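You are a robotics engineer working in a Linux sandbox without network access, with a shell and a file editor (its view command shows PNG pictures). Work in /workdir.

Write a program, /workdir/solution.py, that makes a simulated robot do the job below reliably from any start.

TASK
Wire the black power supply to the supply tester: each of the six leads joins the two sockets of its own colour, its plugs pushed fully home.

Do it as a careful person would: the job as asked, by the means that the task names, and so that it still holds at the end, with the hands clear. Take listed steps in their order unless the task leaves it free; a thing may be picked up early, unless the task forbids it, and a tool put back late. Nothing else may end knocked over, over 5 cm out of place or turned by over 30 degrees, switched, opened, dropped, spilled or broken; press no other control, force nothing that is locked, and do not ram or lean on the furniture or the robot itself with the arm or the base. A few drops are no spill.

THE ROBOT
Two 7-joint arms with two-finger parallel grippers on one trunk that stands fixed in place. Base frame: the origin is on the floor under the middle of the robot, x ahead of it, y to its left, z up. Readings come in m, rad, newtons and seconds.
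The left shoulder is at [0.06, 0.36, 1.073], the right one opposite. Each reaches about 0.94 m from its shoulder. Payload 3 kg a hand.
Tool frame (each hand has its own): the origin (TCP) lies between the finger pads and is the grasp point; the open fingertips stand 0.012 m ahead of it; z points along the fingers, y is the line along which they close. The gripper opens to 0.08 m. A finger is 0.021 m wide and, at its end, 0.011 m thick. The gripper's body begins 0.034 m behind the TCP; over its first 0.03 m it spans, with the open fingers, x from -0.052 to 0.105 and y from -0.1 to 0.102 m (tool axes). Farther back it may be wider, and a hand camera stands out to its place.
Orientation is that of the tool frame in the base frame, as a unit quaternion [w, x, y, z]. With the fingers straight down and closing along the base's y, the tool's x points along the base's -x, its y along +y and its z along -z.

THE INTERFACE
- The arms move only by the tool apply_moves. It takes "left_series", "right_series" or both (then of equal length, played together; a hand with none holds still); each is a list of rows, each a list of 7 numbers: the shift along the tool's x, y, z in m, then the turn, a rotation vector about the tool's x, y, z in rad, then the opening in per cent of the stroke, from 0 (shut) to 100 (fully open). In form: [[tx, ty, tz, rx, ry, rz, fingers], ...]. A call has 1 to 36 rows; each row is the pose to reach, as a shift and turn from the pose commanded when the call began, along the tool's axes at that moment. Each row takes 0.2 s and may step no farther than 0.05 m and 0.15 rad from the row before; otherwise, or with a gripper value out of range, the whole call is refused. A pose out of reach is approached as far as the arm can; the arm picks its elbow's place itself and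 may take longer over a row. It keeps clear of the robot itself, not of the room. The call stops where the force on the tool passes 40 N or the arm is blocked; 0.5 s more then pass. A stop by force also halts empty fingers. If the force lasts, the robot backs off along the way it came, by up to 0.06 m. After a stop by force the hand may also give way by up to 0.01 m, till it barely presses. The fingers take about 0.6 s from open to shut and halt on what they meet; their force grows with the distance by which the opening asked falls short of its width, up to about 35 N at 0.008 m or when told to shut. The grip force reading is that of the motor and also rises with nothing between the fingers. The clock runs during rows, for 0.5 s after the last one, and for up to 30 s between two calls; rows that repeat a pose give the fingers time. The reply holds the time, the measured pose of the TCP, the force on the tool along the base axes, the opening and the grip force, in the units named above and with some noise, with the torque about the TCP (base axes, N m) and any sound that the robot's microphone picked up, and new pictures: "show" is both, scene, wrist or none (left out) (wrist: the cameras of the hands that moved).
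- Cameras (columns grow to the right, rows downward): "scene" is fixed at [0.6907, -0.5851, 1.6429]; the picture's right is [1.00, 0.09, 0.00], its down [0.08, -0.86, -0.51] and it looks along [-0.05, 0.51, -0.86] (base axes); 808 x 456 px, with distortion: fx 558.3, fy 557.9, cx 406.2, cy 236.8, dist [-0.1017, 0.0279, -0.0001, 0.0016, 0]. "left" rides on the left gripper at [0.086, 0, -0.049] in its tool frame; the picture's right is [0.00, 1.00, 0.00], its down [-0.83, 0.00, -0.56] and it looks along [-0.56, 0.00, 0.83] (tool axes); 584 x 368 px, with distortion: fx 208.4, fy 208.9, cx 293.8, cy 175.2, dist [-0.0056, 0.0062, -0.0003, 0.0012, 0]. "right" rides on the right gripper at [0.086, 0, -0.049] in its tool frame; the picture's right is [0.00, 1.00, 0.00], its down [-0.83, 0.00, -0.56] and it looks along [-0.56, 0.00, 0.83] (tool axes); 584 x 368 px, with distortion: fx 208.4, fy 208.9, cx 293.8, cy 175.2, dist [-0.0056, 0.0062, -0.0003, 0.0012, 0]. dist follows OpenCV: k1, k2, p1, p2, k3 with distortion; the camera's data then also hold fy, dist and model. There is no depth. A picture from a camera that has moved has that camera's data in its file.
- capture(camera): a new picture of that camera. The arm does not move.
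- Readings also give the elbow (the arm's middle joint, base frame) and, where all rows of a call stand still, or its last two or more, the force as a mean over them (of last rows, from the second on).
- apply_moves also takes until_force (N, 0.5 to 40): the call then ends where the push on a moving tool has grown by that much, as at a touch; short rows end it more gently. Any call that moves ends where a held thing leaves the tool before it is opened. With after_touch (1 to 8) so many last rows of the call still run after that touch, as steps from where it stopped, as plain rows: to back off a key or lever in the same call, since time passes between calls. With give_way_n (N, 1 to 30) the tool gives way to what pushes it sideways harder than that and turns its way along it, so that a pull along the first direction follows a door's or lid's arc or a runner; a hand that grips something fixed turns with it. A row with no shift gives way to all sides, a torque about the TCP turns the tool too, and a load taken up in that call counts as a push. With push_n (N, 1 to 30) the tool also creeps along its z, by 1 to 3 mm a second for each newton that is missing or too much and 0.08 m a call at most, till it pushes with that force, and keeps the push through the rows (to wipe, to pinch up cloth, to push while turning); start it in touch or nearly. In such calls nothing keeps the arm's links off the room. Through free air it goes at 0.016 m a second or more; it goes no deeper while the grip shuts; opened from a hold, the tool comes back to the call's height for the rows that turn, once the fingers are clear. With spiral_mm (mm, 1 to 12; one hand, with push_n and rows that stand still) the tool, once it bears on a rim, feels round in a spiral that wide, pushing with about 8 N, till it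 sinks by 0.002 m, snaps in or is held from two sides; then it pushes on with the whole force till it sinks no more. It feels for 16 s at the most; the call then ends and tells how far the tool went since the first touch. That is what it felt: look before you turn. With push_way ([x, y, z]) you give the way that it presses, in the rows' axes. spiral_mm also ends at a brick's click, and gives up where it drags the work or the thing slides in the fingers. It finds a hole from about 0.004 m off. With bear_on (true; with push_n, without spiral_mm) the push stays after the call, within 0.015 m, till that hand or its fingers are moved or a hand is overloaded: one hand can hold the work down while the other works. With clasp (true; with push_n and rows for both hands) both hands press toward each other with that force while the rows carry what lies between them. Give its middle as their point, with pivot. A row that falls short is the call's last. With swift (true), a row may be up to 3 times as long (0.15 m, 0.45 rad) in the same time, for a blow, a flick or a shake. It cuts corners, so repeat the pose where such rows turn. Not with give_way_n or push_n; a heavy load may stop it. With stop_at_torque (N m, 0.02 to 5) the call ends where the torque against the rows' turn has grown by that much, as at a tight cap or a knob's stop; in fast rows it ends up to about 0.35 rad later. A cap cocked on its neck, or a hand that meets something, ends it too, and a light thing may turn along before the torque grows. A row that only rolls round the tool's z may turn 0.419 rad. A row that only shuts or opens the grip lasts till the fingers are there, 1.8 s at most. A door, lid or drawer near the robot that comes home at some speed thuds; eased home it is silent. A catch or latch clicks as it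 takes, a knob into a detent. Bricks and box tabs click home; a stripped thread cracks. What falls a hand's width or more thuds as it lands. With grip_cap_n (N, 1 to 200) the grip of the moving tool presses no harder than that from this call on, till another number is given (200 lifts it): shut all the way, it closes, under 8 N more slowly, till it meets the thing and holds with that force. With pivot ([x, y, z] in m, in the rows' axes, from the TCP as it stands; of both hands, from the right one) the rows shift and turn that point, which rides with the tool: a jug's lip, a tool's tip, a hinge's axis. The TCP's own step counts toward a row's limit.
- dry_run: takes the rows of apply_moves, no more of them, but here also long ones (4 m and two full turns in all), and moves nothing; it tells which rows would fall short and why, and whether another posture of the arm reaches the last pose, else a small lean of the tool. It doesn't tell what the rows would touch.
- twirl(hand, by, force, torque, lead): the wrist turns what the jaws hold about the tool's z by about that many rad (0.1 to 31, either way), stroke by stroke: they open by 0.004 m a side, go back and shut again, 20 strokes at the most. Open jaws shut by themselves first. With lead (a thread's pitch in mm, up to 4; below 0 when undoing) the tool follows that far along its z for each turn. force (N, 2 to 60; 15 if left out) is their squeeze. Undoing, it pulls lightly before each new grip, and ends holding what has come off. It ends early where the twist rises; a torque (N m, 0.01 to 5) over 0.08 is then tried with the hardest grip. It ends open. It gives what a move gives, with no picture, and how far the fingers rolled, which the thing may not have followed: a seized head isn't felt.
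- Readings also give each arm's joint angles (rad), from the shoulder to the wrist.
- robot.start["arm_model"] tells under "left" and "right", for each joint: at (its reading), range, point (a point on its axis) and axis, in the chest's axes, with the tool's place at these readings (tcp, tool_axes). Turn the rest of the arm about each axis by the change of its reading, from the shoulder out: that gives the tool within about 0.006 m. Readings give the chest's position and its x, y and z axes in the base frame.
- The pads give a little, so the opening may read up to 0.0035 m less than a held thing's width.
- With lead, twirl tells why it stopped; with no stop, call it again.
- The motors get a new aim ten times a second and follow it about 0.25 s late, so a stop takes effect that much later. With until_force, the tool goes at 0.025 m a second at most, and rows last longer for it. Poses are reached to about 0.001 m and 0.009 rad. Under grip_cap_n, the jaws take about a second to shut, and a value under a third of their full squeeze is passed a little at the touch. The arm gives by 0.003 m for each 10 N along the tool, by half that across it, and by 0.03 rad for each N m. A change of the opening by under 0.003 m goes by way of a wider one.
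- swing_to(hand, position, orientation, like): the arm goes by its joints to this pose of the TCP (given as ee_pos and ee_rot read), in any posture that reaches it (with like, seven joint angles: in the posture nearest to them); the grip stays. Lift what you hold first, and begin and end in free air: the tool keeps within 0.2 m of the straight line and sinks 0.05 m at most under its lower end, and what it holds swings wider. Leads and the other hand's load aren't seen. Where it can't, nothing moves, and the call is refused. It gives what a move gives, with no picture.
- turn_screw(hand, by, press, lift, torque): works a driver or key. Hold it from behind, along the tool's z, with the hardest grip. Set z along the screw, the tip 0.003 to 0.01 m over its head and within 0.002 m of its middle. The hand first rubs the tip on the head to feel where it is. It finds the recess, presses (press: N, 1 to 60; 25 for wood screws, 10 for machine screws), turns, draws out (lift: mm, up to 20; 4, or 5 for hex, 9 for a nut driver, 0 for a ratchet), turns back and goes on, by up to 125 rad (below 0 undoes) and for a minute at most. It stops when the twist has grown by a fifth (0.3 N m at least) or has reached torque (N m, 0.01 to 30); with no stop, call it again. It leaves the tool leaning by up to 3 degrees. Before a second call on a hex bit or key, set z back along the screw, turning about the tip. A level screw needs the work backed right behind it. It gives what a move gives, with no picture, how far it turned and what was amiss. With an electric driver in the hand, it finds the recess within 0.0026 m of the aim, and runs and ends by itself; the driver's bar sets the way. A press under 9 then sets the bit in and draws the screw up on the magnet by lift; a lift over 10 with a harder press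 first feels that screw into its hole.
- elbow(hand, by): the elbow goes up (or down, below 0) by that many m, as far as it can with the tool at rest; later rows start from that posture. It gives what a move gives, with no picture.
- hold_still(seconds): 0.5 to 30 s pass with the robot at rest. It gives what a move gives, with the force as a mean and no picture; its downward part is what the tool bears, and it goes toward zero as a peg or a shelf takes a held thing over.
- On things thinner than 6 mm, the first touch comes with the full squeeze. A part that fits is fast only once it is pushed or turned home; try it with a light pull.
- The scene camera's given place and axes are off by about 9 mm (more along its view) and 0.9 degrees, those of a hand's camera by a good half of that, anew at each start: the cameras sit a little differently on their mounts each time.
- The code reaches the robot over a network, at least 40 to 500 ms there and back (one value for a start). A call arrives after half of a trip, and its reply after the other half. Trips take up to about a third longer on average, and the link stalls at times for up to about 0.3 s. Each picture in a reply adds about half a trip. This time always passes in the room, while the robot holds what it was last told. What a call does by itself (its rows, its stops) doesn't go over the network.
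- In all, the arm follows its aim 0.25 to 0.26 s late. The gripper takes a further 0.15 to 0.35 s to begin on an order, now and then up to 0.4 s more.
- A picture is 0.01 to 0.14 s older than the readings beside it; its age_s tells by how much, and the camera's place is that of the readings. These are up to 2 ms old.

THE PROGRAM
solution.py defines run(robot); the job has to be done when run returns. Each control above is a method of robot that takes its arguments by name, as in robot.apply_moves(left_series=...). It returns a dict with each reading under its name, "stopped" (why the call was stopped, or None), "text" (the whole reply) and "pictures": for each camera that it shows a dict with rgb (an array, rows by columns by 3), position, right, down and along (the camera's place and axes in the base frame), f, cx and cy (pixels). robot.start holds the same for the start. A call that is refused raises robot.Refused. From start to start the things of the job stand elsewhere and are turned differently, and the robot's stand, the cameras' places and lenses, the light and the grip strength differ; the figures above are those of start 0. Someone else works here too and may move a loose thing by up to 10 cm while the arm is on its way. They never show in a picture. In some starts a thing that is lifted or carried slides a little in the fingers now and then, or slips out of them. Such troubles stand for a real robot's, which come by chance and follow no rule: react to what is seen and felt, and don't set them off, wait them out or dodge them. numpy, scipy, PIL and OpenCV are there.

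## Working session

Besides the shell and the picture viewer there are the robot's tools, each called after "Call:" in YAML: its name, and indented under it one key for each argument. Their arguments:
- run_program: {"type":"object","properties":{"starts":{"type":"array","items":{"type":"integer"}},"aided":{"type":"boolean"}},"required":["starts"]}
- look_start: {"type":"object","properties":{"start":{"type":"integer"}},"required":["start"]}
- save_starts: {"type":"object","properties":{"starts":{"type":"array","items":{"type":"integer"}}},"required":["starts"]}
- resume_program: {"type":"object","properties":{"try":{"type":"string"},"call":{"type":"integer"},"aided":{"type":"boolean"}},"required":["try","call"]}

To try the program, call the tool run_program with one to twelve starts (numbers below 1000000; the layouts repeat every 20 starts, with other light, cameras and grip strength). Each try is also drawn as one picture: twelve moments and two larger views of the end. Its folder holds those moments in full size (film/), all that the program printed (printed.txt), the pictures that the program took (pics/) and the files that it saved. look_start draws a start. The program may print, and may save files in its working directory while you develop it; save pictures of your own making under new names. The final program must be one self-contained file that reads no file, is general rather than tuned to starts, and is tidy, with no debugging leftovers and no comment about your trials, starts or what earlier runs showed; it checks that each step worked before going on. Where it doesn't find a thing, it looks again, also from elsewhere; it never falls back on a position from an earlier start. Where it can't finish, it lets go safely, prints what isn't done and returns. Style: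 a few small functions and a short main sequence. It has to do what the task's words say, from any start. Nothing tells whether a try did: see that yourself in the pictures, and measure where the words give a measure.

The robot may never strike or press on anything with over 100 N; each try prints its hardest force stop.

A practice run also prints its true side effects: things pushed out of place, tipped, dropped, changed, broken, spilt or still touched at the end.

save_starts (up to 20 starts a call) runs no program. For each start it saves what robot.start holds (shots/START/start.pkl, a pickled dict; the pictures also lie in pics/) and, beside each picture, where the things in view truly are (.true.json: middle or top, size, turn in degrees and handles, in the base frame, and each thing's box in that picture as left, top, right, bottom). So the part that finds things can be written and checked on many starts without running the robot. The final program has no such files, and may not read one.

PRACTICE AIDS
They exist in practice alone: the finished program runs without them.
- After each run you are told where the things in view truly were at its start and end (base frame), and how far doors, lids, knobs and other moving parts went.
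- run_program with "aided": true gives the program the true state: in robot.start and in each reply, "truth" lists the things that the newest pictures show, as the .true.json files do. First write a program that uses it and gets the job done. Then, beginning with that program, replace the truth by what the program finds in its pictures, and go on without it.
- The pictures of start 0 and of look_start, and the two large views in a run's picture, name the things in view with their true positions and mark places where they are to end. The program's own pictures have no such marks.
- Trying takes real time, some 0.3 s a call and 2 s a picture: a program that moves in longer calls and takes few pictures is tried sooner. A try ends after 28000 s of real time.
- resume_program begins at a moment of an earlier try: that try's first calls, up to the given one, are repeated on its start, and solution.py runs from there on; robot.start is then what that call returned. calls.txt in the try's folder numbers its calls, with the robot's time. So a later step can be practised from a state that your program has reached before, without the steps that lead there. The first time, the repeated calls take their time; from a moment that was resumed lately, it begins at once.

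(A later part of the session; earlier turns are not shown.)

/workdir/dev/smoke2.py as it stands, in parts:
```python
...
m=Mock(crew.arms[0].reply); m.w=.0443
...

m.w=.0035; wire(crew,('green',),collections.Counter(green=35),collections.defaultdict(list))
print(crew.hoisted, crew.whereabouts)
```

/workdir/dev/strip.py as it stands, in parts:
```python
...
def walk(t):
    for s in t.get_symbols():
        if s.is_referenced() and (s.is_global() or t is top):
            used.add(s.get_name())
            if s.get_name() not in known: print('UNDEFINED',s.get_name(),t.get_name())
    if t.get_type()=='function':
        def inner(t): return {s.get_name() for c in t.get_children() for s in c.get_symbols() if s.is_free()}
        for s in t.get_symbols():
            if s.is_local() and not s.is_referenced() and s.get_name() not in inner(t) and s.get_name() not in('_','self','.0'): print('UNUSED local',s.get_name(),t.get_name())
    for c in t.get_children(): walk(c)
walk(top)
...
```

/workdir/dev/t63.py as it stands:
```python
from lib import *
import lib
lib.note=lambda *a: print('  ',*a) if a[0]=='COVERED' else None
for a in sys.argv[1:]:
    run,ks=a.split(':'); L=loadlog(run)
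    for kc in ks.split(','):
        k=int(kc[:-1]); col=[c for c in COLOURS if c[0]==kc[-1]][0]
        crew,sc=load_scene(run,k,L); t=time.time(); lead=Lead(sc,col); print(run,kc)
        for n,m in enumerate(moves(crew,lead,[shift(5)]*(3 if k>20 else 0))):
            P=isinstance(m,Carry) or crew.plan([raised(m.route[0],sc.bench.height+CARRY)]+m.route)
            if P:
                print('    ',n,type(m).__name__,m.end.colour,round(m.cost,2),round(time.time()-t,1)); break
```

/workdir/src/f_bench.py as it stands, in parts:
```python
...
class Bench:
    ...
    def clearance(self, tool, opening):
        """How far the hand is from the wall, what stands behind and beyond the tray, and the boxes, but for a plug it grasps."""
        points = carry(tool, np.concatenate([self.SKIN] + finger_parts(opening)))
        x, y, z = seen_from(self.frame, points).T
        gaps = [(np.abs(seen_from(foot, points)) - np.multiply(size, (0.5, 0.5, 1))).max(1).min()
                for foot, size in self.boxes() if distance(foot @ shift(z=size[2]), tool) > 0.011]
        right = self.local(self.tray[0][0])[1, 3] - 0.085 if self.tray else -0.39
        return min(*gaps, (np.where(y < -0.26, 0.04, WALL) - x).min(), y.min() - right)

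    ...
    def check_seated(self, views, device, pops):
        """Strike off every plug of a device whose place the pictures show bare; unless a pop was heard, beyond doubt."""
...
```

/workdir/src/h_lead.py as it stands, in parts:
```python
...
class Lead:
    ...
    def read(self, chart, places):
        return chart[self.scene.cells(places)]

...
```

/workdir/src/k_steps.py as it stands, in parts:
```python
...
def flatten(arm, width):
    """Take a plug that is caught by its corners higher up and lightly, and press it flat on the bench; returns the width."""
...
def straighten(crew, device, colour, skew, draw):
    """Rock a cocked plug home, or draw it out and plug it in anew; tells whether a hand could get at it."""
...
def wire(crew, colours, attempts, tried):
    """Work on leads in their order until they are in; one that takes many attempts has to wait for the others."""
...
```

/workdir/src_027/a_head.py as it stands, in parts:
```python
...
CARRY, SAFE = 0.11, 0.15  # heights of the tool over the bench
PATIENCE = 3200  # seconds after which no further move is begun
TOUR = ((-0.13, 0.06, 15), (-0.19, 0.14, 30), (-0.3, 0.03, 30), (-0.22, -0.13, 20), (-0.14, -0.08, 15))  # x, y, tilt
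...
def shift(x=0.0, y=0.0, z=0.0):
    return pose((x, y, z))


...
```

View /workdir/v/a.png

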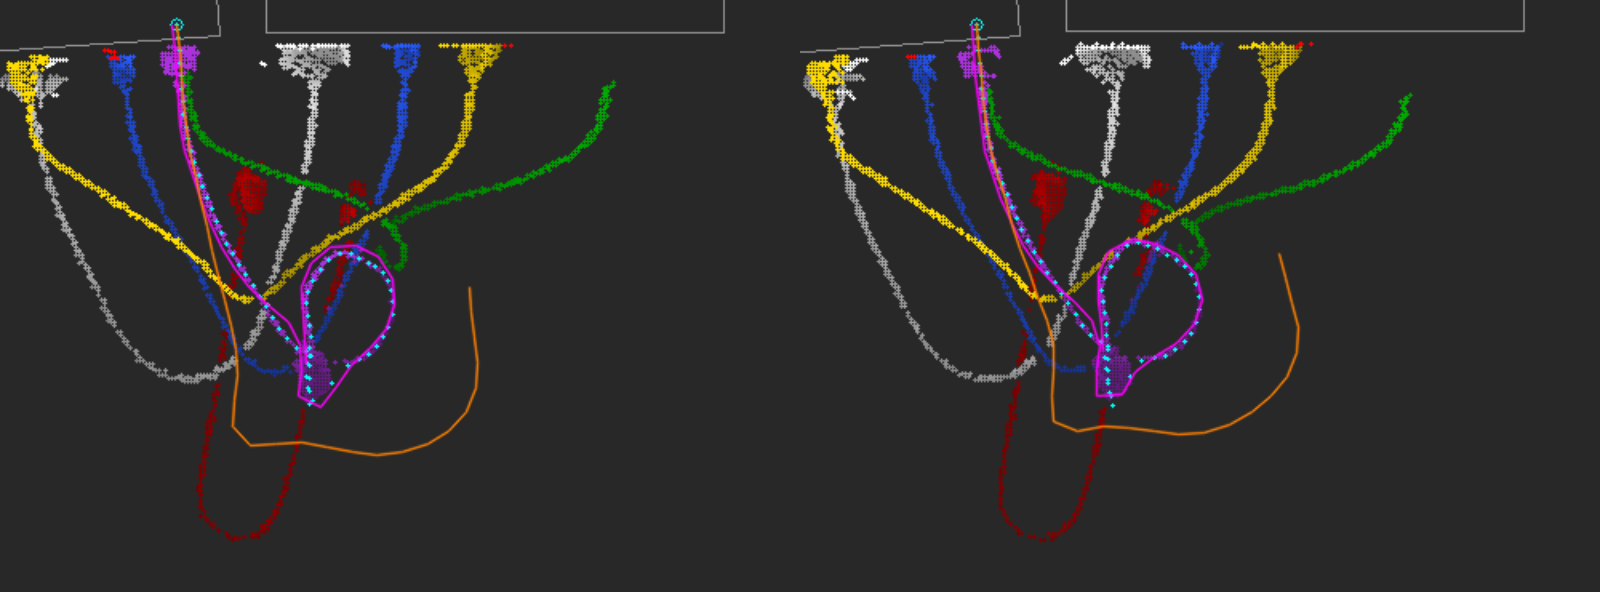

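```bash
cd /workdir/dev; sed -i 's/^PATIENCE = 3200/PATIENCE = 3000/' ../src/a_head.py; python - <<'EOF'
s=open('strip.py').read()
a=s.index("    if t.get_type()=='function':"); b=s.index("    for c in t.get_children(): walk(c)")
s=s[:a]+s[b:]+'''
for f in ast.walk(tree):
    if isinstance(f,ast.FunctionDef):
        N=[n for n in ast.walk(f) if isinstance(n,ast.Name)]
        un=({n.id for n in N if isinstance(n.ctx,ast.Store)}|{a.arg for a in f.args.args})-{n.id for n in N if isinstance(n.ctx,ast.Load)}-{'_','self'}
        if un: print('unused in',f.name,un)
'''
open('strip.py','w').write(s)
s=open('smoke2.py').read()
s=s[:s.index('m.w=.0035')]+'''
m.w=.0035; T=collections.defaultdict(list); T['green']=[shift(5)]*6; wire(crew,('green',),collections.Counter(green=35),T)
print(crew.hoisted)
m.w=.025; a=crew.arms[0]; print(flatten(a,.025))
crew.bench.check_seated(sc.views,'supply',0); crew.bench.check_seated(sc.views,'tester',1); print(crew.bench.filled)
POP[0]=1; m.w=.0155; print(straighten(crew,'tester','blue',.005,True), crew.bench.emptied, [a.pops for a in crew.arms])
'''
open('smoke3.py','w').write(s)
EOF
(timeout 200 python smoke3.py 023_start64:8 2>&1 | cut -c1-160 | tail -20) & (timeout 200 python t63.py 027_start80:0w 027_start84:5g 2>&1 | tail); wait; python strip.py
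```

```text
027_start80 0w
     0 Carry white 0.29 23.2
Traceback (most recent call last):
  File "/workdir/dev/t63.py", line 8, in <module>
    crew,sc=load_scene(run,k,L); t=time.time(); lead=Lead(sc,col); print(run,kc)
                                                     ~~~~^^^^^^^^
  File "sol", line 1241, in __init__
  File "sol", line 941, in loose_ends
lib.Setback: the green lead is nowhere to be seen
HOIST yellow 31 0.324 [-0.266 -0.093  0.952] to [-0.28  -0.21   1.539] lift 0.13
Lifting the yellow lead off the others.
Counter({'yellow': 1})
0.025
{('supply', 'white'), ('supply', 'blue'), ('tester', 'white'), ('tester', 'blue')}
RESEAT tester blue 0.005 True True True
Straightening the blue plug in the tester.
  RESEAT True [-0.3 -0.1  1. ] [-0.016  0.    -0.    -0.     0.    -0.   ]
The blue plug has come out of the tester.
pushed True [-0.013 -0.    -0.    -0.    -0.    -0.   ] [-0.288  0.13   1.   ]
True 1 [0, 13]
unused globals {'run'}
unused methods []
unused attrs set()
1971 lines; longest 150
unused in clearance {'z'}
```

```bash
cd /workdir; sed -i 's/        x, y, z = seen_from(self.frame, points).T/        x, y, _ = seen_from(self.frame, points).T/' src/f_bench.py; python dev/strip.py; rm -rf src_028; cp -r src src_028; cp solution.py src_028/solution.txt; python -c "
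import importlib.util as u; s=u.spec_from_file_location('s','solution.py'); m=u.module_from_spec(s); s.loader.exec_module(m); print(m.run)"; grep -c "open(" solution.py; grep -n "  # " solution.py | cut -c1-200 | sed 's/.*  # //'
```

```text
unused globals {'run'}
unused methods []
unused attrs set()
1971 lines; longest 150
<function run at 0x7f54a2df6980>
0
the supply's rows; the upper bars the lower
nominal; measured from the sockets
lengths of a plug, a whole lead and a step along it
steps from a plug's nose within which its cable is stiff enough to carry it
the wall's least distance behind the panels
the ring it may fill
how much thicker a finger is further up
the gap that a finger needs, as the pictures measure it
heights of the tool over the bench
seconds after which no further move is begun
x, y, tilt
steps of leaning back, turning and rising
the last two arise where pictures show too little to compute with
how often it has heard a plug come out
balks: where a plug would not be picked up
the first node that each entry of a shape moves
it was folded in two
friction and the share of its bends that it keeps
plug is None unless it is seen lying flat
pairs of nodes that only meet where the lead crosses itself
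twisted plugs roll over
dodge: how far to slide the plug aside first
the cost of one more haul, and of pulling at a lead that is caught under another
places that a carry may go by
ahead and up, till a lead hangs from its fold
the same for a lead that has to come out from under a loop
hanging kinks a lead, so hoists wait until gentler moves have failed
```

Call:
run_program:
  starts: [100,101,102,103,104,105,106,107,108,109,110,111]
  aided: false

```text
start 100: the program ran to its end; ended at 2572 s after 904 calls; force stops 0; side effects: none; picture: runs/028_start100/film.png
truly, at the start (base frame, m): white lead middle [0.411, 0.011, 0.744]; white plug middle [0.492, 0.112, 0.747], turned -54.0 degrees; white plug middle [0.533, 0.056, 0.747], turned -54.0 degrees; red lead middle [0.491, -0.114, 0.745]; red plug middle [0.549, -0.003, 0.747], turned -36.0 degrees; red plug middle [0.57, -0.021, 0.748], turned -29.0 degrees; blue lead middle [0.533, -0.125, 0.745]; blue plug middle [0.636, -0.053, 0.747], turned -64.0 degrees; blue plug middle [0.648, -0.089, 0.747], turned -61.0 degrees; purple lead middle [0.671, -0.201, 0.743]; purple plug middle [0.725, -0.088, 0.747], turned -36.0 degrees; purple plug middle [0.763, -0.116, 0.747], turned -36.0 degrees; yellow lead middle [0.739, -0.285, 0.743]; yellow plug middle [0.789, -0.171, 0.747], turned -34.0 degrees; yellow plug middle [0.826, -0.196, 0.747], turned -34.0 degrees; green lead middle [0.817, -0.351, 0.743]
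truly, at the end (base frame, m): white lead middle [0.55, -0.021, 0.755]; white plug middle [0.569, 0.127, 0.766], turned -43.0 degrees; white plug middle [0.698, 0.0, 0.775], turned -45.0 degrees; red lead middle [0.629, -0.073, 0.782]; red plug middle [0.601, 0.096, 0.807], turned -44.0 degrees; red plug middle [0.796, -0.1, 0.775], turned -48.0 degrees; blue lead middle [0.592, -0.056, 0.757]; blue plug middle [0.61, 0.088, 0.766], turned -43.0 degrees; blue plug middle [0.737, -0.04, 0.776], turned -46.0 degrees; purple lead middle [0.683, -0.109, 0.774]; purple plug middle [0.635, 0.063, 0.806], turned -45.0 degrees; purple plug middle [0.857, -0.159, 0.776], turned -46.0 degrees; yellow lead middle [0.613, -0.027, 0.785]; yellow plug middle [0.767, -0.07, 0.776], turned -46.0 degrees; yellow plug middle [0.567, 0.13, 0.806], turned -42.0 degrees; green lead middle [0.66, -0.104, 0.76]
Plugging the white lead into the tester.
Plugging the white lead into the supply.
Plugging the blue lead into the tester.
Moving the blue lead by its cable.
Lifting the red lead off the others.
Plugging the blue lead into the supply.
Moving the green lead by its cable.
Moving the green lead by its cable.
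Trying again: no good way shows to get at the green lead.
Moving the green lead by its cable.
Moving the green lead by its cable.
Plugging the green lead into the supply.
Moving the green lead by its cable.
Plugging the green lead into the tester.
Moving the yellow lead by its cable.
Plugging the yellow lead into the tester.
Plugging the yellow lead into the supply.
Moving the purple lead by its cable.
Plugging the purple lead into the supply.
Plugging the purple lead into the tester.
Moving the red lead by its cable.
Moving the red lead by its cable.
Moving the red lead by its cable.
Plugging the red lead into the supply.
Trying again: the right arm refused a move: it found no way there; nothing moved.
Plugging the red lead into the tester.
Trying again: the right arm was stopped: stopped in row 1 (right hand): the force on the tool changed by as much as was asked; the commanded pose now lies on the row's line, as far along as the tool got.
Plugging the red lead into the tester.
All six leads are plugged in.

start 101: the program ran to its end; ended at 2097 s after 767 calls; force stops 0; side effects: none; picture: runs/028_start101/film.png
truly, at the start (base frame, m): white lead middle [0.429, 0.012, 0.744]; white plug middle [0.5, 0.12, 0.747], turned -49.0 degrees; white plug middle [0.546, 0.068, 0.747], turned -49.0 degrees; red lead middle [0.504, -0.134, 0.743]; red plug middle [0.546, -0.015, 0.747], turned -27.0 degrees; red plug middle [0.573, -0.035, 0.747], turned -25.0 degrees; blue lead middle [0.563, -0.181, 0.743]; blue plug middle [0.626, -0.075, 0.747], turned -40.0 degrees; blue plug middle [0.654, -0.097, 0.747], turned -40.0 degrees; purple lead middle [0.673, -0.2, 0.743]; purple plug middle [0.729, -0.088, 0.747], turned -37.0 degrees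; purple plug middle [0.766, -0.117, 0.747], turned -37.0 degrees; yellow lead middle [0.712, -0.262, 0.743]; yellow plug middle [0.789, -0.164, 0.747], turned -48.0 degrees; yellow plug middle [0.818, -0.197, 0.747], turned -48.0 degrees; green lead middle [0.851, -0.319, 0.743]
truly, at the end (base frame, m): white lead middle [0.544, -0.012, 0.755]; white plug middle [0.556, 0.141, 0.766], turned -43.0 degrees; white plug middle [0.694, 0.004, 0.775], turned -45.0 degrees; red lead middle [0.621, -0.06, 0.782]; red plug middle [0.588, 0.11, 0.805], turned -44.0 degrees; red plug middle [0.794, -0.096, 0.776], turned -45.0 degrees; blue lead middle [0.586, -0.047, 0.758]; blue plug middle [0.597, 0.101, 0.766], turned -44.0 degrees; blue plug middle [0.734, -0.036, 0.776], turned -46.0 degrees; purple lead middle [0.679, -0.097, 0.774]; purple plug middle [0.622, 0.076, 0.806], turned -44.0 degrees; purple plug middle [0.853, -0.155, 0.776], turned -46.0 degrees; yellow lead middle [0.604, -0.017, 0.785]; yellow plug middle [0.764, -0.066, 0.776], turned -47.0 degrees; yellow plug middle [0.554, 0.144, 0.806], turned -44.0 degrees; green lead middle [0.66, -0.092, 0.763]
Plugging the white lead into the tester.
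Plugging the white lead into the supply.
Trying again: the right arm refused a move: it found no way there; nothing moved.
Moving the blue lead by its cable.
Plugging the blue lead into the supply.
Plugging the blue lead into the tester.
Moving the green lead by its cable.
Plugging the green lead into the supply.
Trying again: the right arm was stopped: stopped in row 1 (right hand): the force on the tool changed by as much as was asked; the commanded pose now lies on the row's line, as far along as the tool got.
Moving the green lead by its cable.
Plugging the green lead into the tester.
Plugging the green lead into the supply.
Moving the yellow lead by its cable.
Plugging the yellow lead into the tester.
Plugging the yellow lead into the supply.
Moving the purple lead by its cable.
Moving the purple lead by its cable.
Plugging the purple lead into the tester.
Plugging the purple lead into the supply.
Moving the red lead by its cable.
Trying again: the fingers missed the red cable.
Moving the red lead by its cable.
Plugging the red lead into the supply.
Plugging the red lead into the tester.
All six leads are plugged in.

start 102: the program ran to its end; ended at 3028 s after 1274 calls; force stops 0; side effects: none; picture: runs/028_start102/film.png
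truly, at the start (base frame, m): white lead middle [0.428, -0.096, 0.744]; white plug middle [0.483, 0.021, 0.747], turned -41.0 degrees; white plug middle [0.536, -0.024, 0.747], turned -41.0 degrees; red lead middle [0.49, -0.178, 0.743]; red plug middle [0.57, -0.077, 0.747], turned -45.0 degrees; red plug middle [0.594, -0.116, 0.747], turned -50.0 degrees; blue lead middle [0.557, -0.24, 0.743]; blue plug middle [0.642, -0.153, 0.747], turned -55.0 degrees; blue plug middle [0.67, -0.183, 0.747], turned -55.0 degrees; purple lead middle [0.667, -0.266, 0.743]; purple plug middle [0.745, -0.169, 0.747], turned -50.0 degrees; purple plug middle [0.776, -0.205, 0.747], turned -50.0 degrees; yellow lead middle [0.679, -0.35, 0.743]; yellow plug middle [0.779, -0.271, 0.747], turned -58.0 degrees; yellow plug middle [0.782, -0.295, 0.747], turned -47.0 degrees; green lead middle [0.807, -0.36, 0.743]
truly, at the end (base frame, m): white lead middle [0.547, -0.088, 0.756]; white plug middle [0.567, 0.06, 0.766], turned -45.0 degrees; white plug middle [0.694, -0.067, 0.776], turned -45.0 degrees; red lead middle [0.628, -0.141, 0.776]; red plug middle [0.599, 0.028, 0.806], turned -44.0 degrees; red plug middle [0.793, -0.166, 0.776], turned -46.0 degrees; blue lead middle [0.59, -0.125, 0.759]; blue plug middle [0.608, 0.019, 0.766], turned -43.0 degrees; blue plug middle [0.734, -0.107, 0.776], turned -46.0 degrees; purple lead middle [0.679, -0.177, 0.774]; purple plug middle [0.633, -0.006, 0.805], turned -45.0 degrees; purple plug middle [0.852, -0.226, 0.776], turned -46.0 degrees; yellow lead middle [0.697, -0.272, 0.743]; yellow plug middle [0.565, -0.247, 0.747], turned 71.0 degrees; yellow plug middle [0.607, -0.194, 0.747], turned 68.0 degrees; green lead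 middle [0.673, -0.159, 0.764]
 came down on something.
Moving the yellow lead by its cable.
Trying again: the yellow cable is no longer where it was.
Trying again: array of sample points is empty.
Trying again: array of sample points is empty.
Moving the purple lead by its cable.
Moving the purple lead by its cable.
Plugging the purple lead into the supply.
Plugging the purple lead into the tester.
Moving the red lead by its cable.
Plugging the red lead into the tester.
Moving the red lead by its cable.
Plugging the red lead into the supply.
Trying again: array of sample points is empty.
Trying again: array of sample points is empty.
Moving the yellow lead by its cable.
Trying again: the yellow cable is no longer where it was.
Trying again: array of sample points is empty.
Moving the yellow lead by its cable.
Trying again: array of sample points is empty.
Plugging the yellow lead into the tester.
Trying again: the yellow plug is not where it was.
Trying again: array of sample points is empty.
Trying again: array of sample points is empty.
Plugging the yellow lead into the tester.
Trying again: the yellow plug is not where it was.
Trying again: array of sample points is empty.
Moving the yellow lead by its cable.
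Moving the yellow lead by its cable.
Trying again: the fingers came down on something.
Moving the yellow lead by its cable.
Moving the yellow lead by its cable.
Trying again: the yellow cable is no longer where it was.
Moving the yellow lead by its cable.
Trying again: the yellow cable is no longer where it was.
Moving the yellow lead by its cable.
Trying again: the yellow cable is no longer where it was.
Moving the yellow lead by its cable.
Trying again: the yellow cable is no longer where it was.
Lifting the yellow lead off the others.
Trying again: the fingers came down on something.
Moving the yellow lead by its cable.
Trying again: the yellow cable is no longer where it was.
Lifting the yellow lead off the others.
Trying again: the fingers came down on something.
Moving the yellow lead by its cable.
Trying again: no good way shows to get at the yellow lead.
Trying again: no good way shows to get at the yellow lead.
Straightening the white plug in the tester.
Trying again: the left arm fell short of its goal.
Trying again: the left arm fell short of its goal.
Trying again: the left arm fell short of its goal.
Trying again: the left arm fell short of its goal.
Not done: the yellow lead is not plugged into the supply.
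Not done: the yellow lead is not plugged into the tester.

start 103: the program ran to its end; ended at 2202 s after 824 calls; force stops 2, the hardest at 40 N; side effects: none; picture: runs/028_start103/film.png
truly, at the start (base frame, m): white lead middle [0.311, -0.06, 0.744]; white plug middle [0.404, 0.031, 0.747], turned -61.0 degrees; white plug middle [0.437, -0.029, 0.747], turned -61.0 degrees; red lead middle [0.434, -0.214, 0.743]; red plug middle [0.493, -0.103, 0.747], turned -39.0 degrees; red plug middle [0.53, -0.133, 0.747], turned -39.0 degrees; blue lead middle [0.52, -0.199, 0.743]; blue plug middle [0.58, -0.09, 0.747], turned -41.0 degrees; blue plug middle [0.61, -0.116, 0.747], turned -41.0 degrees; purple lead middle [0.577, -0.321, 0.743]; purple plug middle [0.624, -0.205, 0.747], turned -33.0 degrees; purple plug middle [0.664, -0.231, 0.747], turned -33.0 degrees; yellow lead middle [0.805, -0.347, 0.743]; yellow plug middle [0.85, -0.231, 0.747], turned -31.0 degrees; yellow plug middle [0.887, -0.254, 0.747], turned -31.0 degrees; green lead middle [0.663, -0.378, 0.743]
truly, at the end (base frame, m): white lead middle [0.469, -0.083, 0.755]; white plug middle [0.494, 0.062, 0.766], turned -44.0 degrees; white plug middle [0.612, -0.059, 0.775], turned -47.0 degrees; red lead middle [0.545, -0.138, 0.782]; red plug middle [0.526, 0.031, 0.806], turned -45.0 degrees; red plug middle [0.71, -0.161, 0.776], turned -47.0 degrees; blue lead middle [0.511, -0.12, 0.759]; blue plug middle [0.535, 0.022, 0.766], turned -44.0 degrees; blue plug middle [0.651, -0.1, 0.775], turned -47.0 degrees; purple lead middle [0.598, -0.175, 0.774]; purple plug middle [0.56, -0.003, 0.806], turned -45.0 degrees; purple plug middle [0.768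, -0.222, 0.776], turned -47.0 degrees; yellow lead middle [0.528, -0.091, 0.783]; yellow plug middle [0.681, -0.13, 0.776], turned -47.0 degrees; yellow plug middle [0.492, 0.064, 0.806], turned -44.0 degrees; green lead middle [0.576, -0.169, 0.761]
Plugging the white lead into the tester.
Plugging the white lead into the supply.
Moving the blue lead by its cable.
Plugging the blue lead into the supply.
Plugging the blue lead into the tester.
Trying again: the left arm was stopped: stopped in row 3 (left hand): the force on the tool changed by as much as was asked; the commanded pose now lies on the row's line, as far along as the tool got.
Plugging the blue lead into the tester.
Moving the green lead by its cable.
Plugging the green lead into the supply.
Plugging the green lead into the tester.
Straightening the green plug in the tester.
Moving the yellow lead by its cable.
Moving the yellow lead by its cable.
Plugging the yellow lead into the tester.
Plugging the yellow lead into the supply.
Plugging the purple lead into the tester.
Moving the purple lead by its cable.
Plugging the purple lead into the supply.
Moving the red lead by its cable.
Moving the red lead by its cable.
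Plugging the red lead into the supply.
Plugging the red lead into the tester.
Trying again: the fingers came down on something.
Moving the red lead by its cable.
Plugging the red lead into the tester.
All six leads are plugged in.

start 104: the program ran to its end; ended at 2172 s after 844 calls; force stops 1, the hardest at 40 N; side effects: none; picture: runs/028_start104/film.png
truly, at the start (base frame, m): white lead middle [0.352, -0.055, 0.744]; white plug middle [0.432, 0.048, 0.747], turned -53.0 degrees; white plug middle [0.473, -0.008, 0.747], turned -53.0 degrees; red lead middle [0.416, -0.181, 0.743]; red plug middle [0.504, -0.091, 0.747], turned -55.0 degrees; red plug middle [0.531, -0.13, 0.747], turned -55.0 degrees; blue lead middle [0.537, -0.21, 0.743]; blue plug middle [0.61, -0.111, 0.747], turned -46.0 degrees; blue plug middle [0.638, -0.139, 0.747], turned -46.0 degrees; purple lead middle [0.606, -0.306, 0.743]; purple plug middle [0.651, -0.189, 0.747], turned -32.0 degrees; purple plug middle [0.692, -0.215, 0.747], turned -32.0 degrees; yellow lead middle [0.803, -0.344, 0.75]; yellow plug middle [0.855, -0.234, 0.748], turned -32.0 degrees; yellow plug middle [0.892, -0.257, 0.747], turned -32.0 degrees; green lead middle [0.756, -0.416, 0.743]
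truly, at the end (base frame, m): white lead middle [0.468, -0.082, 0.755]; white plug middle [0.488, 0.066, 0.766], turned -41.0 degrees; white plug middle [0.613, -0.058, 0.775], turned -46.0 degrees; red lead middle [0.557, -0.136, 0.775]; red plug middle [0.52, 0.036, 0.806], turned -45.0 degrees; red plug middle [0.711, -0.16, 0.776], turned -47.0 degrees; blue lead middle [0.508, -0.115, 0.758]; blue plug middle [0.529, 0.028, 0.766], turned -44.0 degrees; blue plug middle [0.652, -0.099, 0.776], turned -48.0 degrees; purple lead middle [0.598, -0.169, 0.771]; purple plug middle [0.554, 0.002, 0.806], turned -45.0 degrees; purple plug middle [0.769, -0.22, 0.776], turned -47.0 degrees; yellow lead middle [0.523, -0.086, 0.791]; yellow plug middle [0.682, -0.129, 0.776], turned -46.0 degrees; yellow plug middle [0.486, 0.07, 0.806], turned -44.0 degrees; green lead middle [0.594, -0.137, 0.766]
Plugging the white lead into the tester.
Plugging the white lead into the supply.
Moving the blue lead by its cable.
Plugging the blue lead into the supply.
Plugging the blue lead into the tester.
Moving the green lead by its cable.
Moving the green lead by its cable.
Plugging the green lead into the tester.
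Lifting the yellow lead off the others.
Moving the green lead by its cable.
Plugging the green lead into the supply.
Straightening the blue plug in the tester.
Plugging the yellow lead into the tester.
Plugging the yellow lead into the supply.
Moving the purple lead by its cable.
Plugging the purple lead into the tester.
Plugging the purple lead into the supply.
Moving the red lead by its cable.
Moving the red lead by its cable.
Plugging the red lead into the tester.
Moving the red lead by its cable.
Plugging the red lead into the supply.
Straightening the yellow plug in the tester.
Trying again: the right arm was stopped: stopped in row 1 (right hand): the force on the tool passed its limit at 40 N (the readings are from after the stop); the commanded pose is now the measured one.
Straightening the yellow plug in the tester.
The yellow plug has come out of the tester.
All six leads are plugged in.

start 105: the program ran to its end; ended at 2218 s after 840 calls; force stops 1, the hardest at 40 N; side effects: none; picture: runs/028_start105/film.png
truly, at the start (base frame, m): white lead middle [0.365, -0.036, 0.744]; white plug middle [0.451, 0.062, 0.747], turned -57.0 degrees; white plug middle [0.489, 0.004, 0.747], turned -57.0 degrees; red lead middle [0.408, -0.164, 0.743]; red plug middle [0.5, -0.079, 0.747], turned -58.0 degrees; red plug middle [0.525, -0.119, 0.747], turned -58.0 degrees; blue lead middle [0.527, -0.223, 0.743]; blue plug middle [0.59, -0.117, 0.747], turned -40.0 degrees; blue plug middle [0.621, -0.142, 0.747], turned -40.0 degrees; purple lead middle [0.591, -0.288, 0.745]; purple plug middle [0.648, -0.173, 0.747], turned -36.0 degrees; purple plug middle [0.681, -0.207, 0.747], turned -36.0 degrees; yellow lead middle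 [0.61, -0.353, 0.745]; yellow plug middle [0.7, -0.273, 0.748], turned -59.0 degrees; yellow plug middle [0.726, -0.301, 0.747], turned -57.0 degrees; green lead middle [0.685, -0.466, 0.743]
truly, at the end (base frame, m): white lead middle [0.471, -0.084, 0.756]; white plug middle [0.494, 0.062, 0.766], turned -44.0 degrees; white plug middle [0.618, -0.065, 0.775], turned -49.0 degrees; red lead middle [0.551, -0.138, 0.801]; red plug middle [0.711, -0.171, 0.776], turned -49.0 degrees; red plug middle [0.526, 0.031, 0.806], turned -45.0 degrees; blue lead middle [0.511, -0.121, 0.759]; blue plug middle [0.535, 0.022, 0.766], turned -43.0 degrees; blue plug middle [0.655, -0.107, 0.776], turned -51.0 degrees; purple lead middle [0.592, -0.177, 0.788]; purple plug middle [0.766, -0.234, 0.776], turned 130.0 degrees; purple plug middle [0.559, -0.005, 0.807], turned 137.0 degrees; yellow lead middle [0.542, -0.11, 0.783]; yellow plug middle [0.683, -0.139, 0.776], turned -49.0 degrees; yellow plug middle [0.493, 0.063, 0.806], turned -39.0 degrees; green lead middle [0.589, -0.154, 0.763]
Plugging the white lead into the tester.
Plugging the white lead into the supply.
Moving the blue lead by its cable.
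Plugging the blue lead into the supply.
Plugging the blue lead into the tester.
Moving the green lead by its cable.
Plugging the green lead into the tester.
Moving the green lead by its cable.
Plugging the green lead into the supply.
Moving the yellow lead by its cable.
Moving the yellow lead by its cable.
Plugging the yellow lead into the tester.
Plugging the yellow lead into the supply.
Trying again: no good way shows to get at the purple lead.
Moving the purple lead by its cable.
Trying again: the fingers came down on something.
Moving the purple lead by its cable.
Moving the purple lead by its cable.
Moving the purple lead by its cable.
Plugging the purple lead into the supply.
Plugging the purple lead into the tester.
Moving the red lead by its cable.
Moving the red lead by its cable.
Plugging the red lead into the tester.
Plugging the red lead into the supply.
The yellow plug looks askew in the supply, but no hand can get at it.
All six leads are plugged in.

start 106: the program ran to its end; ended at 2346 s after 848 calls; force stops 1, the hardest at 40 N; side effects: none; picture: runs/028_start106/film.png
truly, at the start (base frame, m): white lead middle [0.435, -0.02, 0.744]; white plug middle [0.475, 0.103, 0.747], turned -33.0 degrees; white plug middle [0.532, 0.065, 0.747], turned -33.0 degrees; red lead middle [0.51, -0.085, 0.745]; red plug middle [0.575, 0.025, 0.747], turned -38.0 degrees; red plug middle [0.599, -0.004, 0.747], turned -37.0 degrees; blue lead middle [0.532, -0.144, 0.745]; blue plug middle [0.627, -0.078, 0.748], turned -68.0 degrees; blue plug middle [0.648, -0.09, 0.747], turned -60.0 degrees; purple lead middle [0.638, -0.229, 0.743]; purple plug middle [0.695, -0.117, 0.747], turned -38.0 degrees; purple plug middle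 [0.732, -0.146, 0.747], turned -38.0 degrees; yellow lead middle [0.706, -0.297, 0.743]; yellow plug middle [0.765, -0.187, 0.747], turned -38.0 degrees; yellow plug middle [0.799, -0.214, 0.747], turned -38.0 degrees; green lead middle [0.796, -0.347, 0.743]
truly, at the end (base frame, m): white lead middle [0.544, -0.018, 0.756]; white plug middle [0.564, 0.132, 0.766], turned -43.0 degrees; white plug middle [0.692, -0.003, 0.775], turned -48.0 degrees; red lead middle [0.624, -0.068, 0.78]; red plug middle [0.596, 0.101, 0.806], turned -45.0 degrees; red plug middle [0.79, -0.105, 0.776], turned -47.0 degrees; blue lead middle [0.591, -0.026, 0.755]; blue plug middle [0.604, 0.092, 0.767], turned -44.0 degrees; blue plug middle [0.731, -0.043, 0.776], turned -49.0 degrees; purple lead middle [0.676, -0.107, 0.774]; purple plug middle [0.63, 0.067, 0.806], turned -45.0 degrees; purple plug middle [0.847, -0.166, 0.776], turned -48.0 degrees; yellow lead middle [0.606, -0.027, 0.787]; yellow plug middle [0.761, -0.074, 0.776], turned -48.0 degrees; yellow plug middle [0.563, 0.134, 0.806], turned -40.0 degrees; green lead middle [0.654, -0.102, 0.762]
Plugging the white lead into the tester.
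Plugging the white lead into the supply.
Plugging the blue lead into the tester.
Moving the blue lead by its cable.
Moving the blue lead by its cable.
Moving the blue lead by its cable.
Moving the blue lead by its cable.
Trying again: the fingers missed the blue cable.
Lifting the red lead off the others.
Trying again: no good way shows to get at the blue lead.
Moving the blue lead by its cable.
Moving the blue lead by its cable.
Trying again: the fingers missed the blue cable.
Moving the blue lead by its cable.
Trying again: the fingers missed the blue cable.
Plugging the blue lead into the supply.
Moving the green lead by its cable.
Plugging the green lead into the supply.
Plugging the green lead into the tester.
Moving the yellow lead by its cable.
Plugging the yellow lead into the tester.
Plugging the yellow lead into the supply.
Moving the purple lead by its cable.
Plugging the purple lead into the tester.
Plugging the purple lead into the supply.
Plugging the red lead into the tester.
Plugging the red lead into the supply.
Straightening the green plug in the tester.
All six leads are plugged in.

start 107: the program ran to its end; ended at 1746 s after 707 calls; force stops 0; side effects: none; picture: runs/028_start107/film.png
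truly, at the start (base frame, m): white lead middle [0.367, -0.08, 0.744]; white plug middle [0.415, 0.041, 0.747], turned -37.0 degrees; white plug middle [0.47, -0.001, 0.747], turned -37.0 degrees; red lead middle [0.499, -0.163, 0.743]; red plug middle [0.523, -0.04, 0.747], turned -22.0 degrees; red plug middle [0.556, -0.054, 0.747], turned -17.0 degrees; blue lead middle [0.56, -0.171, 0.745]; blue plug middle [0.636, -0.074, 0.747], turned -46.0 degrees; blue plug middle [0.657, -0.096, 0.747], turned -44.0 degrees; purple lead middle [0.601, -0.256, 0.743]; purple plug middle [0.685, -0.163, 0.747], turned -53.0 degrees; purple plug middle [0.713, -0.2, 0.747], turned -53.0 degrees; yellow lead middle [0.803, -0.239, 0.743]; yellow plug middle [0.916, -0.195, 0.747], turned -72.0 degrees; yellow plug middle [0.929, -0.237, 0.747], turned -72.0 degrees; green lead middle [0.728, -0.382, 0.743]
truly, at the end (base frame, m): white lead middle [0.509, -0.05, 0.756]; white plug middle [0.529, 0.098, 0.766], turned -45.0 degrees; white plug middle [0.658, -0.032, 0.776], turned -46.0 degrees; red lead middle [0.594, -0.104, 0.772]; red plug middle [0.561, 0.066, 0.806], turned -45.0 degrees; red plug middle [0.755, -0.133, 0.776], turned -46.0 degrees; blue lead middle [0.553, -0.089, 0.756]; blue plug middle [0.569, 0.058, 0.766], turned -44.0 degrees; blue plug middle [0.697, -0.072, 0.776], turned -47.0 degrees; purple lead middle [0.642, -0.138, 0.771]; purple plug middle [0.595, 0.032, 0.806], turned -45.0 degrees; purple plug middle [0.814, -0.193, 0.776], turned -46.0 degrees; yellow lead middle [0.563, -0.066, 0.775]; yellow plug middle [0.726, -0.103, 0.776], turned -46.0 degrees; yellow plug middle [0.527, 0.1, 0.806], turned -44.0 degrees; green lead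 middle [0.637, -0.117, 0.77]
Plugging the white lead into the tester.
Plugging the white lead into the supply.
Moving the blue lead by its cable.
Plugging the blue lead into the supply.
Plugging the blue lead into the tester.
Moving the green lead by its cable.
Plugging the green lead into the tester.
Plugging the green lead into the supply.
Moving the yellow lead by its cable.
Moving the yellow lead by its cable.
Plugging the yellow lead into the tester.
Plugging the yellow lead into the supply.
Trying again: the right arm refused a move: it found no way there; nothing moved.
Trying again: the right arm refused a move: it found no way there; nothing moved.
Moving the purple lead by its cable.
Plugging the purple lead into the supply.
Plugging the purple lead into the tester.
Moving the red lead by its cable.
Moving the red lead by its cable.
Plugging the red lead into the supply.
Plugging the red lead into the tester.
All six leads are plugged in.

start 108: the program ran to its end; ended at 1870 s after 790 calls; force stops 0; side effects: none; picture: runs/028_start108/film.png
truly, at the start (base frame, m): white lead middle [0.367, -0.067, 0.744]; white plug middle [0.425, 0.048, 0.747], turned -42.0 degrees; white plug middle [0.476, 0.002, 0.747], turned -42.0 degrees; red lead middle [0.488, -0.192, 0.747]; red plug middle [0.494, -0.072, 0.747], turned -17.0 degrees; red plug middle [0.53, -0.071, 0.748], turned -10.0 degrees; blue lead middle [0.525, -0.19, 0.743]; blue plug middle [0.601, -0.092, 0.747], turned -47.0 degrees; blue plug middle [0.626, -0.12, 0.747], turned -44.0 degrees; purple lead middle [0.566, -0.261, 0.743]; purple plug middle [0.647, -0.163, 0.747], turned -51.0 degrees; purple plug middle [0.674, -0.202, 0.747], turned -51.0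 degrees; yellow lead middle [0.661, -0.355, 0.743]; yellow plug middle [0.726, -0.249, 0.747], turned -41.0 degrees; yellow plug middle [0.758, -0.278, 0.747], turned -41.0 degrees; green lead middle [0.708, -0.475, 0.743]
truly, at the end (base frame, m): white lead middle [0.476, -0.086, 0.755]; white plug middle [0.489, 0.066, 0.766], turned -43.0 degrees; white plug middle [0.623, -0.067, 0.775], turned -45.0 degrees; red lead middle [0.554, -0.135, 0.782]; red plug middle [0.521, 0.035, 0.806], turned -45.0 degrees; red plug middle [0.723, -0.167, 0.776], turned -45.0 degrees; blue lead middle [0.516, -0.12, 0.758]; blue plug middle [0.53, 0.027, 0.766], turned -44.0 degrees; blue plug middle [0.663, -0.107, 0.776], turned -47.0 degrees; purple lead middle [0.609, -0.171, 0.774]; purple plug middle [0.555, 0.001, 0.806], turned -42.0 degrees; purple plug middle [0.783, -0.226, 0.776], turned -45.0 degrees; yellow lead middle [0.537, -0.089, 0.786]; yellow plug middle [0.693, -0.137, 0.776], turned -46.0 degrees; yellow plug middle [0.487, 0.069, 0.806], turned -43.0 degrees; green lead middle [0.583, -0.167, 0.76]
Plugging the white lead into the tester.
Plugging the white lead into the supply.
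Trying again: no good way shows to get at the blue lead.
Moving the blue lead by its cable.
Trying again: the fingers missed the blue cable.
Moving the blue lead by its cable.
Plugging the blue lead into the supply.
Plugging the blue lead into the tester.
Moving the green lead by its cable.
Trying again: the fingers came down on something.
Moving the green lead by its cable.
Plugging the green lead into the supply.
Plugging the green lead into the tester.
Moving the yellow lead by its cable.
Plugging the yellow lead into the tester.
Plugging the yellow lead into the supply.
Moving the purple lead by its cable.
Plugging the purple lead into the supply.
Moving the purple lead by its cable.
Plugging the purple lead into the tester.
Moving the red lead by its cable.
Moving the red lead by its cable.
Plugging the red lead into the tester.
Plugging the red lead into the supply.
Straightening the purple plug in the tester.
All six leads are plugged in.

start 109: the program ran to its end; ended at 1692 s after 727 calls; force stops 1, the hardest at 40 N; side effects: none; picture: runs/028_start109/film.png
truly, at the start (base frame, m): white lead middle [0.429, -0.012, 0.744]; white plug middle [0.48, 0.106, 0.747], turned -39.0 degrees; white plug middle [0.534, 0.063, 0.747], turned -39.0 degrees; red lead middle [0.483, -0.129, 0.743]; red plug middle [0.544, -0.02, 0.747], turned -40.0 degrees; red plug middle [0.58, -0.05, 0.747], turned -40.0 degrees; blue lead middle [0.572, -0.181, 0.743]; blue plug middle [0.624, -0.069, 0.747], turned -34.0 degrees; blue plug middle [0.657, -0.091, 0.747], turned -34.0 degrees; purple lead middle [0.646, -0.195, 0.743]; purple plug middle [0.715, -0.091, 0.747], turned -44.0 degrees; purple plug middle [0.749, -0.124, 0.747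], turned -44.0 degrees; yellow lead middle [0.71, -0.244, 0.743]; yellow plug middle [0.795, -0.153, 0.747], turned -53.0 degrees; yellow plug middle [0.821, -0.188, 0.747], turned -53.0 degrees; green lead middle [0.701, -0.347, 0.743]
truly, at the end (base frame, m): white lead middle [0.548, -0.019, 0.756]; white plug middle [0.564, 0.132, 0.766], turned -43.0 degrees; white plug middle [0.697, -0.001, 0.775], turned -46.0 degrees; red lead middle [0.638, -0.075, 0.779]; red plug middle [0.595, 0.1, 0.804], turned -44.0 degrees; red plug middle [0.796, -0.102, 0.776], turned -46.0 degrees; blue lead middle [0.59, -0.055, 0.756]; blue plug middle [0.605, 0.092, 0.766], turned -42.0 degrees; blue plug middle [0.736, -0.041, 0.776], turned -50.0 degrees; purple lead middle [0.681, -0.106, 0.772]; purple plug middle [0.631, 0.066, 0.806], turned -41.0 degrees; purple plug middle [0.854, -0.162, 0.776], turned -47.0 degrees; yellow lead middle [0.604, -0.037, 0.776]; yellow plug middle [0.766, -0.072, 0.776], turned -47.0 degrees; yellow plug middle [0.562, 0.134, 0.805], turned -44.0 degrees; green lead middle [0.675, -0.086, 0.767]
Plugging the white lead into the tester.
Plugging the white lead into the supply.
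Moving the blue lead by its cable.
Plugging the blue lead into the supply.
Plugging the blue lead into the tester.
Plugging the green lead into the tester.
Plugging the green lead into the supply.
Moving the yellow lead by its cable.
Plugging the yellow lead into the tester.
Plugging the yellow lead into the supply.
Moving the purple lead by its cable.
Plugging the purple lead into the supply.
Plugging the purple lead into the tester.
Moving the red lead by its cable.
Moving the red lead by its cable.
Plugging the red lead into the tester.
Plugging the red lead into the supply.
Trying again: the right arm was stopped: stopped in row 4 (right hand): the force on the tool changed by as much as was asked; the commanded pose now lies on the row's line, as far along as the tool got.
Plugging the red lead into the supply.
Trying again: the right arm was stopped: stopped in row 3 (right hand): the held thing left the tool; the commanded pose is now the measured one.
Plugging the red lead into the supply.
Trying again: the left arm was stopped: stopped in row 6 (left hand): the force on the tool passed its limit at 40 N (the readings are from after the stop); the commanded pose is now the measured one.
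The blue plug looks askew in the tester, but no hand can get at it.
All six leads are plugged in.

start 110: the program ran to its end; ended at 1813 s after 735 calls; force stops 1, the hardest at 40 N; side effects: none; picture: runs/028_start110/film.png
truly, at the start (base frame, m): white lead middle [0.392, -0.113, 0.744]; white plug middle [0.462, -0.004, 0.747], turned -48.0 degrees; white plug middle [0.508, -0.055, 0.747], turned -48.0 degrees; red lead middle [0.556, -0.186, 0.743]; red plug middle [0.569, -0.069, 0.747], turned -24.0 degrees; red plug middle [0.609, -0.068, 0.747], turned -15.0 degrees; blue lead middle [0.568, -0.255, 0.745]; blue plug middle [0.635, -0.149, 0.748], turned -42.0 degrees; blue plug middle [0.671, -0.187, 0.747], turned -45.0 degrees; purple lead middle [0.656, -0.271, 0.743]; purple plug middle [0.725, -0.166, 0.747], turned -44.0 degrees; purple plug middle [0.759, -0.199, 0.747], turned -44.0 degrees; yellow lead middle [0.635, -0.336, 0.745]; yellow plug middle [0.705, -0.233, 0.747], turned -45.0 degrees; yellow plug middle [0.737, -0.264, 0.747], turned -44.0 degrees; green lead middle [0.749, -0.371, 0.743]
truly, at the end (base frame, m): white lead middle [0.546, -0.089, 0.756]; white plug middle [0.572, 0.055, 0.766], turned -44.0 degrees; white plug middle [0.694, -0.071, 0.775], turned -51.0 degrees; red lead middle [0.631, -0.148, 0.774]; red plug middle [0.604, 0.024, 0.806], turned -45.0 degrees; red plug middle [0.789, -0.176, 0.776], turned -49.0 degrees; blue lead middle [0.589, -0.127, 0.757]; blue plug middle [0.612, 0.015, 0.766], turned -43.0 degrees; blue plug middle [0.733, -0.113, 0.776], turned -50.0 degrees; purple lead middle [0.675, -0.184, 0.775]; purple plug middle [0.638, -0.01, 0.806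], turned -44.0 degrees; purple plug middle [0.845, -0.239, 0.776], turned -49.0 degrees; yellow lead middle [0.6, -0.112, 0.778]; yellow plug middle [0.761, -0.144, 0.776], turned -50.0 degrees; yellow plug middle [0.57, 0.057, 0.806], turned -43.0 degrees; green lead middle [0.671, -0.162, 0.767]
Plugging the white lead into the tester.
Plugging the white lead into the supply.
Plugging the blue lead into the supply.
Plugging the blue lead into the tester.
Moving the green lead by its cable.
Plugging the green lead into the tester.
Plugging the green lead into the supply.
Moving the yellow lead by its cable.
Plugging the yellow lead into the tester.
Plugging the yellow lead into the supply.
Moving the purple lead by its cable.
Plugging the purple lead into the tester.
Plugging the purple lead into the supply.
Moving the red lead by its cable.
Trying again: the fingers missed the red cable.
Moving the red lead by its cable.
Moving the red lead by its cable.
Moving the red lead by its cable.
Plugging the red lead into the tester.
Plugging the red lead into the supply.
Trying again: the fingers came down on something.
Plugging the red lead into the supply.
Straightening the blue plug in the tester.
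All six leads are plugged in.

start 111: the program ran to its end; ended at 1808 s after 748 calls; force stops 0; side effects: none; picture: runs/028_start111/film.png
truly, at the start (base frame, m): white lead middle [0.395, -0.094, 0.744]; white plug middle [0.477, 0.006, 0.747], turned -55.0 degrees; white plug middle [0.517, -0.051, 0.747], turned -55.0 degrees; red lead middle [0.507, -0.17, 0.743]; red plug middle [0.581, -0.068, 0.747], turned -47.0 degrees; red plug middle [0.613, -0.103, 0.747], turned -47.0 degrees; blue lead middle [0.581, -0.256, 0.745]; blue plug middle [0.646, -0.147, 0.747], turned -36.0 degrees; blue plug middle [0.656, -0.165, 0.748], turned -30.0 degrees; purple lead middle [0.641, -0.273, 0.745]; purple plug middle [0.723, -0.186, 0.747], turned -55.0 degrees; purple plug middle [0.757, -0.215, 0.747], turned -55.0 degrees; yellow lead middle [0.714, -0.333, 0.743]; yellow plug middle [0.794, -0.237, 0.747], turned -50.0 degrees; yellow plug middle [0.822, -0.271, 0.747], turned -50.0 degrees; green lead middle [0.726, -0.408, 0.743]
truly, at the end (base frame, m): white lead middle [0.533, -0.075, 0.755]; white plug middle [0.554, 0.073, 0.766], turned -43.0 degrees; white plug middle [0.681, -0.056, 0.775], turned -48.0 degrees; red lead middle [0.611, -0.124, 0.787]; red plug middle [0.776, -0.159, 0.776], turned -51.0 degrees; red plug middle [0.586, 0.042, 0.806], turned -45.0 degrees; blue lead middle [0.6, -0.118, 0.771]; blue plug middle [0.594, 0.031, 0.766], turned -40.0 degrees; blue plug middle [0.719, -0.097, 0.775], turned -51.0 degrees; purple lead middle [0.665, -0.161, 0.772]; purple plug middle [0.835, -0.22, 0.776], turned -48.0 degrees; purple plug middle [0.619, 0.008, 0.806], turned -45.0 degrees; yellow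 lead middle [0.587, -0.093, 0.786]; yellow plug middle [0.749, -0.128, 0.776], turned -48.0 degrees; yellow plug middle [0.552, 0.075, 0.806], turned -43.0 degrees; green lead middle [0.659, -0.145, 0.762]
Plugging the white lead into the tester.
Plugging the white lead into the supply.
Moving the blue lead by its cable.
Plugging the blue lead into the supply.
Plugging the blue lead into the tester.
Moving the green lead by its cable.
Plugging the green lead into the tester.
Plugging the green lead into the supply.
Moving the yellow lead by its cable.
Plugging the yellow lead into the tester.
Plugging the yellow lead into the supply.
Moving the purple lead by its cable.
Plugging the purple lead into the tester.
Moving the purple lead by its cable.
Moving the purple lead by its cable.
Moving the purple lead by its cable.
Plugging the purple lead into the supply.
Moving the red lead by its cable.
Plugging the red lead into the tester.
Moving the red lead by its cable.
Plugging the red lead into the supply.
All six leads are plugged in.
```

```bash
cd /workdir/runs; ls 028_start102 028_start102/film; ls 028_start102/pics | wc -l; ls 028_start102/pics | tail -4; cat 028_start102/printed.txt | head -32 | cut -c1-110; tail -3 028_start102/calls.txt | cut -c1-300; for r in 103 104 105 106 109 110; do echo $r; grep -n "40 N" 028_start$r/calls.txt | cut -c1-260; done
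```

```text
028_start102:
calls.txt
film
film.png
pics
printed.txt
solution.py

028_start102/film:
00_0s.png
01_73s.png
02_155s.png
03_259s.png
04_406s.png
05_636s.png
06_1013s.png
07_1266s.png
08_1602s.png
09_1987s.png
10_2574s.png
11_3028s.png
686
996_right.json
996_right.png
998_right.json
998_right.png
Plugging the white lead into the tester.
Plugging the white lead into the supply.
Plugging the blue lead into the supply.
Plugging the blue lead into the tester.
Moving the green lead by its cable.
Plugging the green lead into the tester.
Plugging the green lead into the supply.
Trying again: array of sample points is empty.
Moving the yellow lead by its cable.
Moving the yellow lead by its cable.
Trying again: no good way shows to get at the yellow lead.
Moving the yellow lead by its cable.
Moving the yellow lead by its cable.
Trying again: the fingers came down on something.
Trying again: array of sample points is empty.
Trying again: array of sample points is empty.
Moving the yellow lead by its cable.
Trying again: the fingers came down on something.
Moving the yellow lead by its cable.
Trying again: the yellow cable is no longer where it was.
Trying again: array of sample points is empty.
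Trying again: array of sample points is empty.
Moving the purple lead by its cable.
Moving the purple lead by its cable.
Plugging the purple lead into the supply.
Plugging the purple lead into the tester.
Moving the red lead by its cable.
Plugging the red lead into the tester.
Moving the red lead by its cable.
Plugging the red lead into the supply.
Trying again: array of sample points is empty.
Trying again: array of sample points is empty.
1272 3024.1 s apply_moves
1273 3024.9 s apply_moves
1274 3028.3 s apply_moves
103
104
105
106
109
110
```

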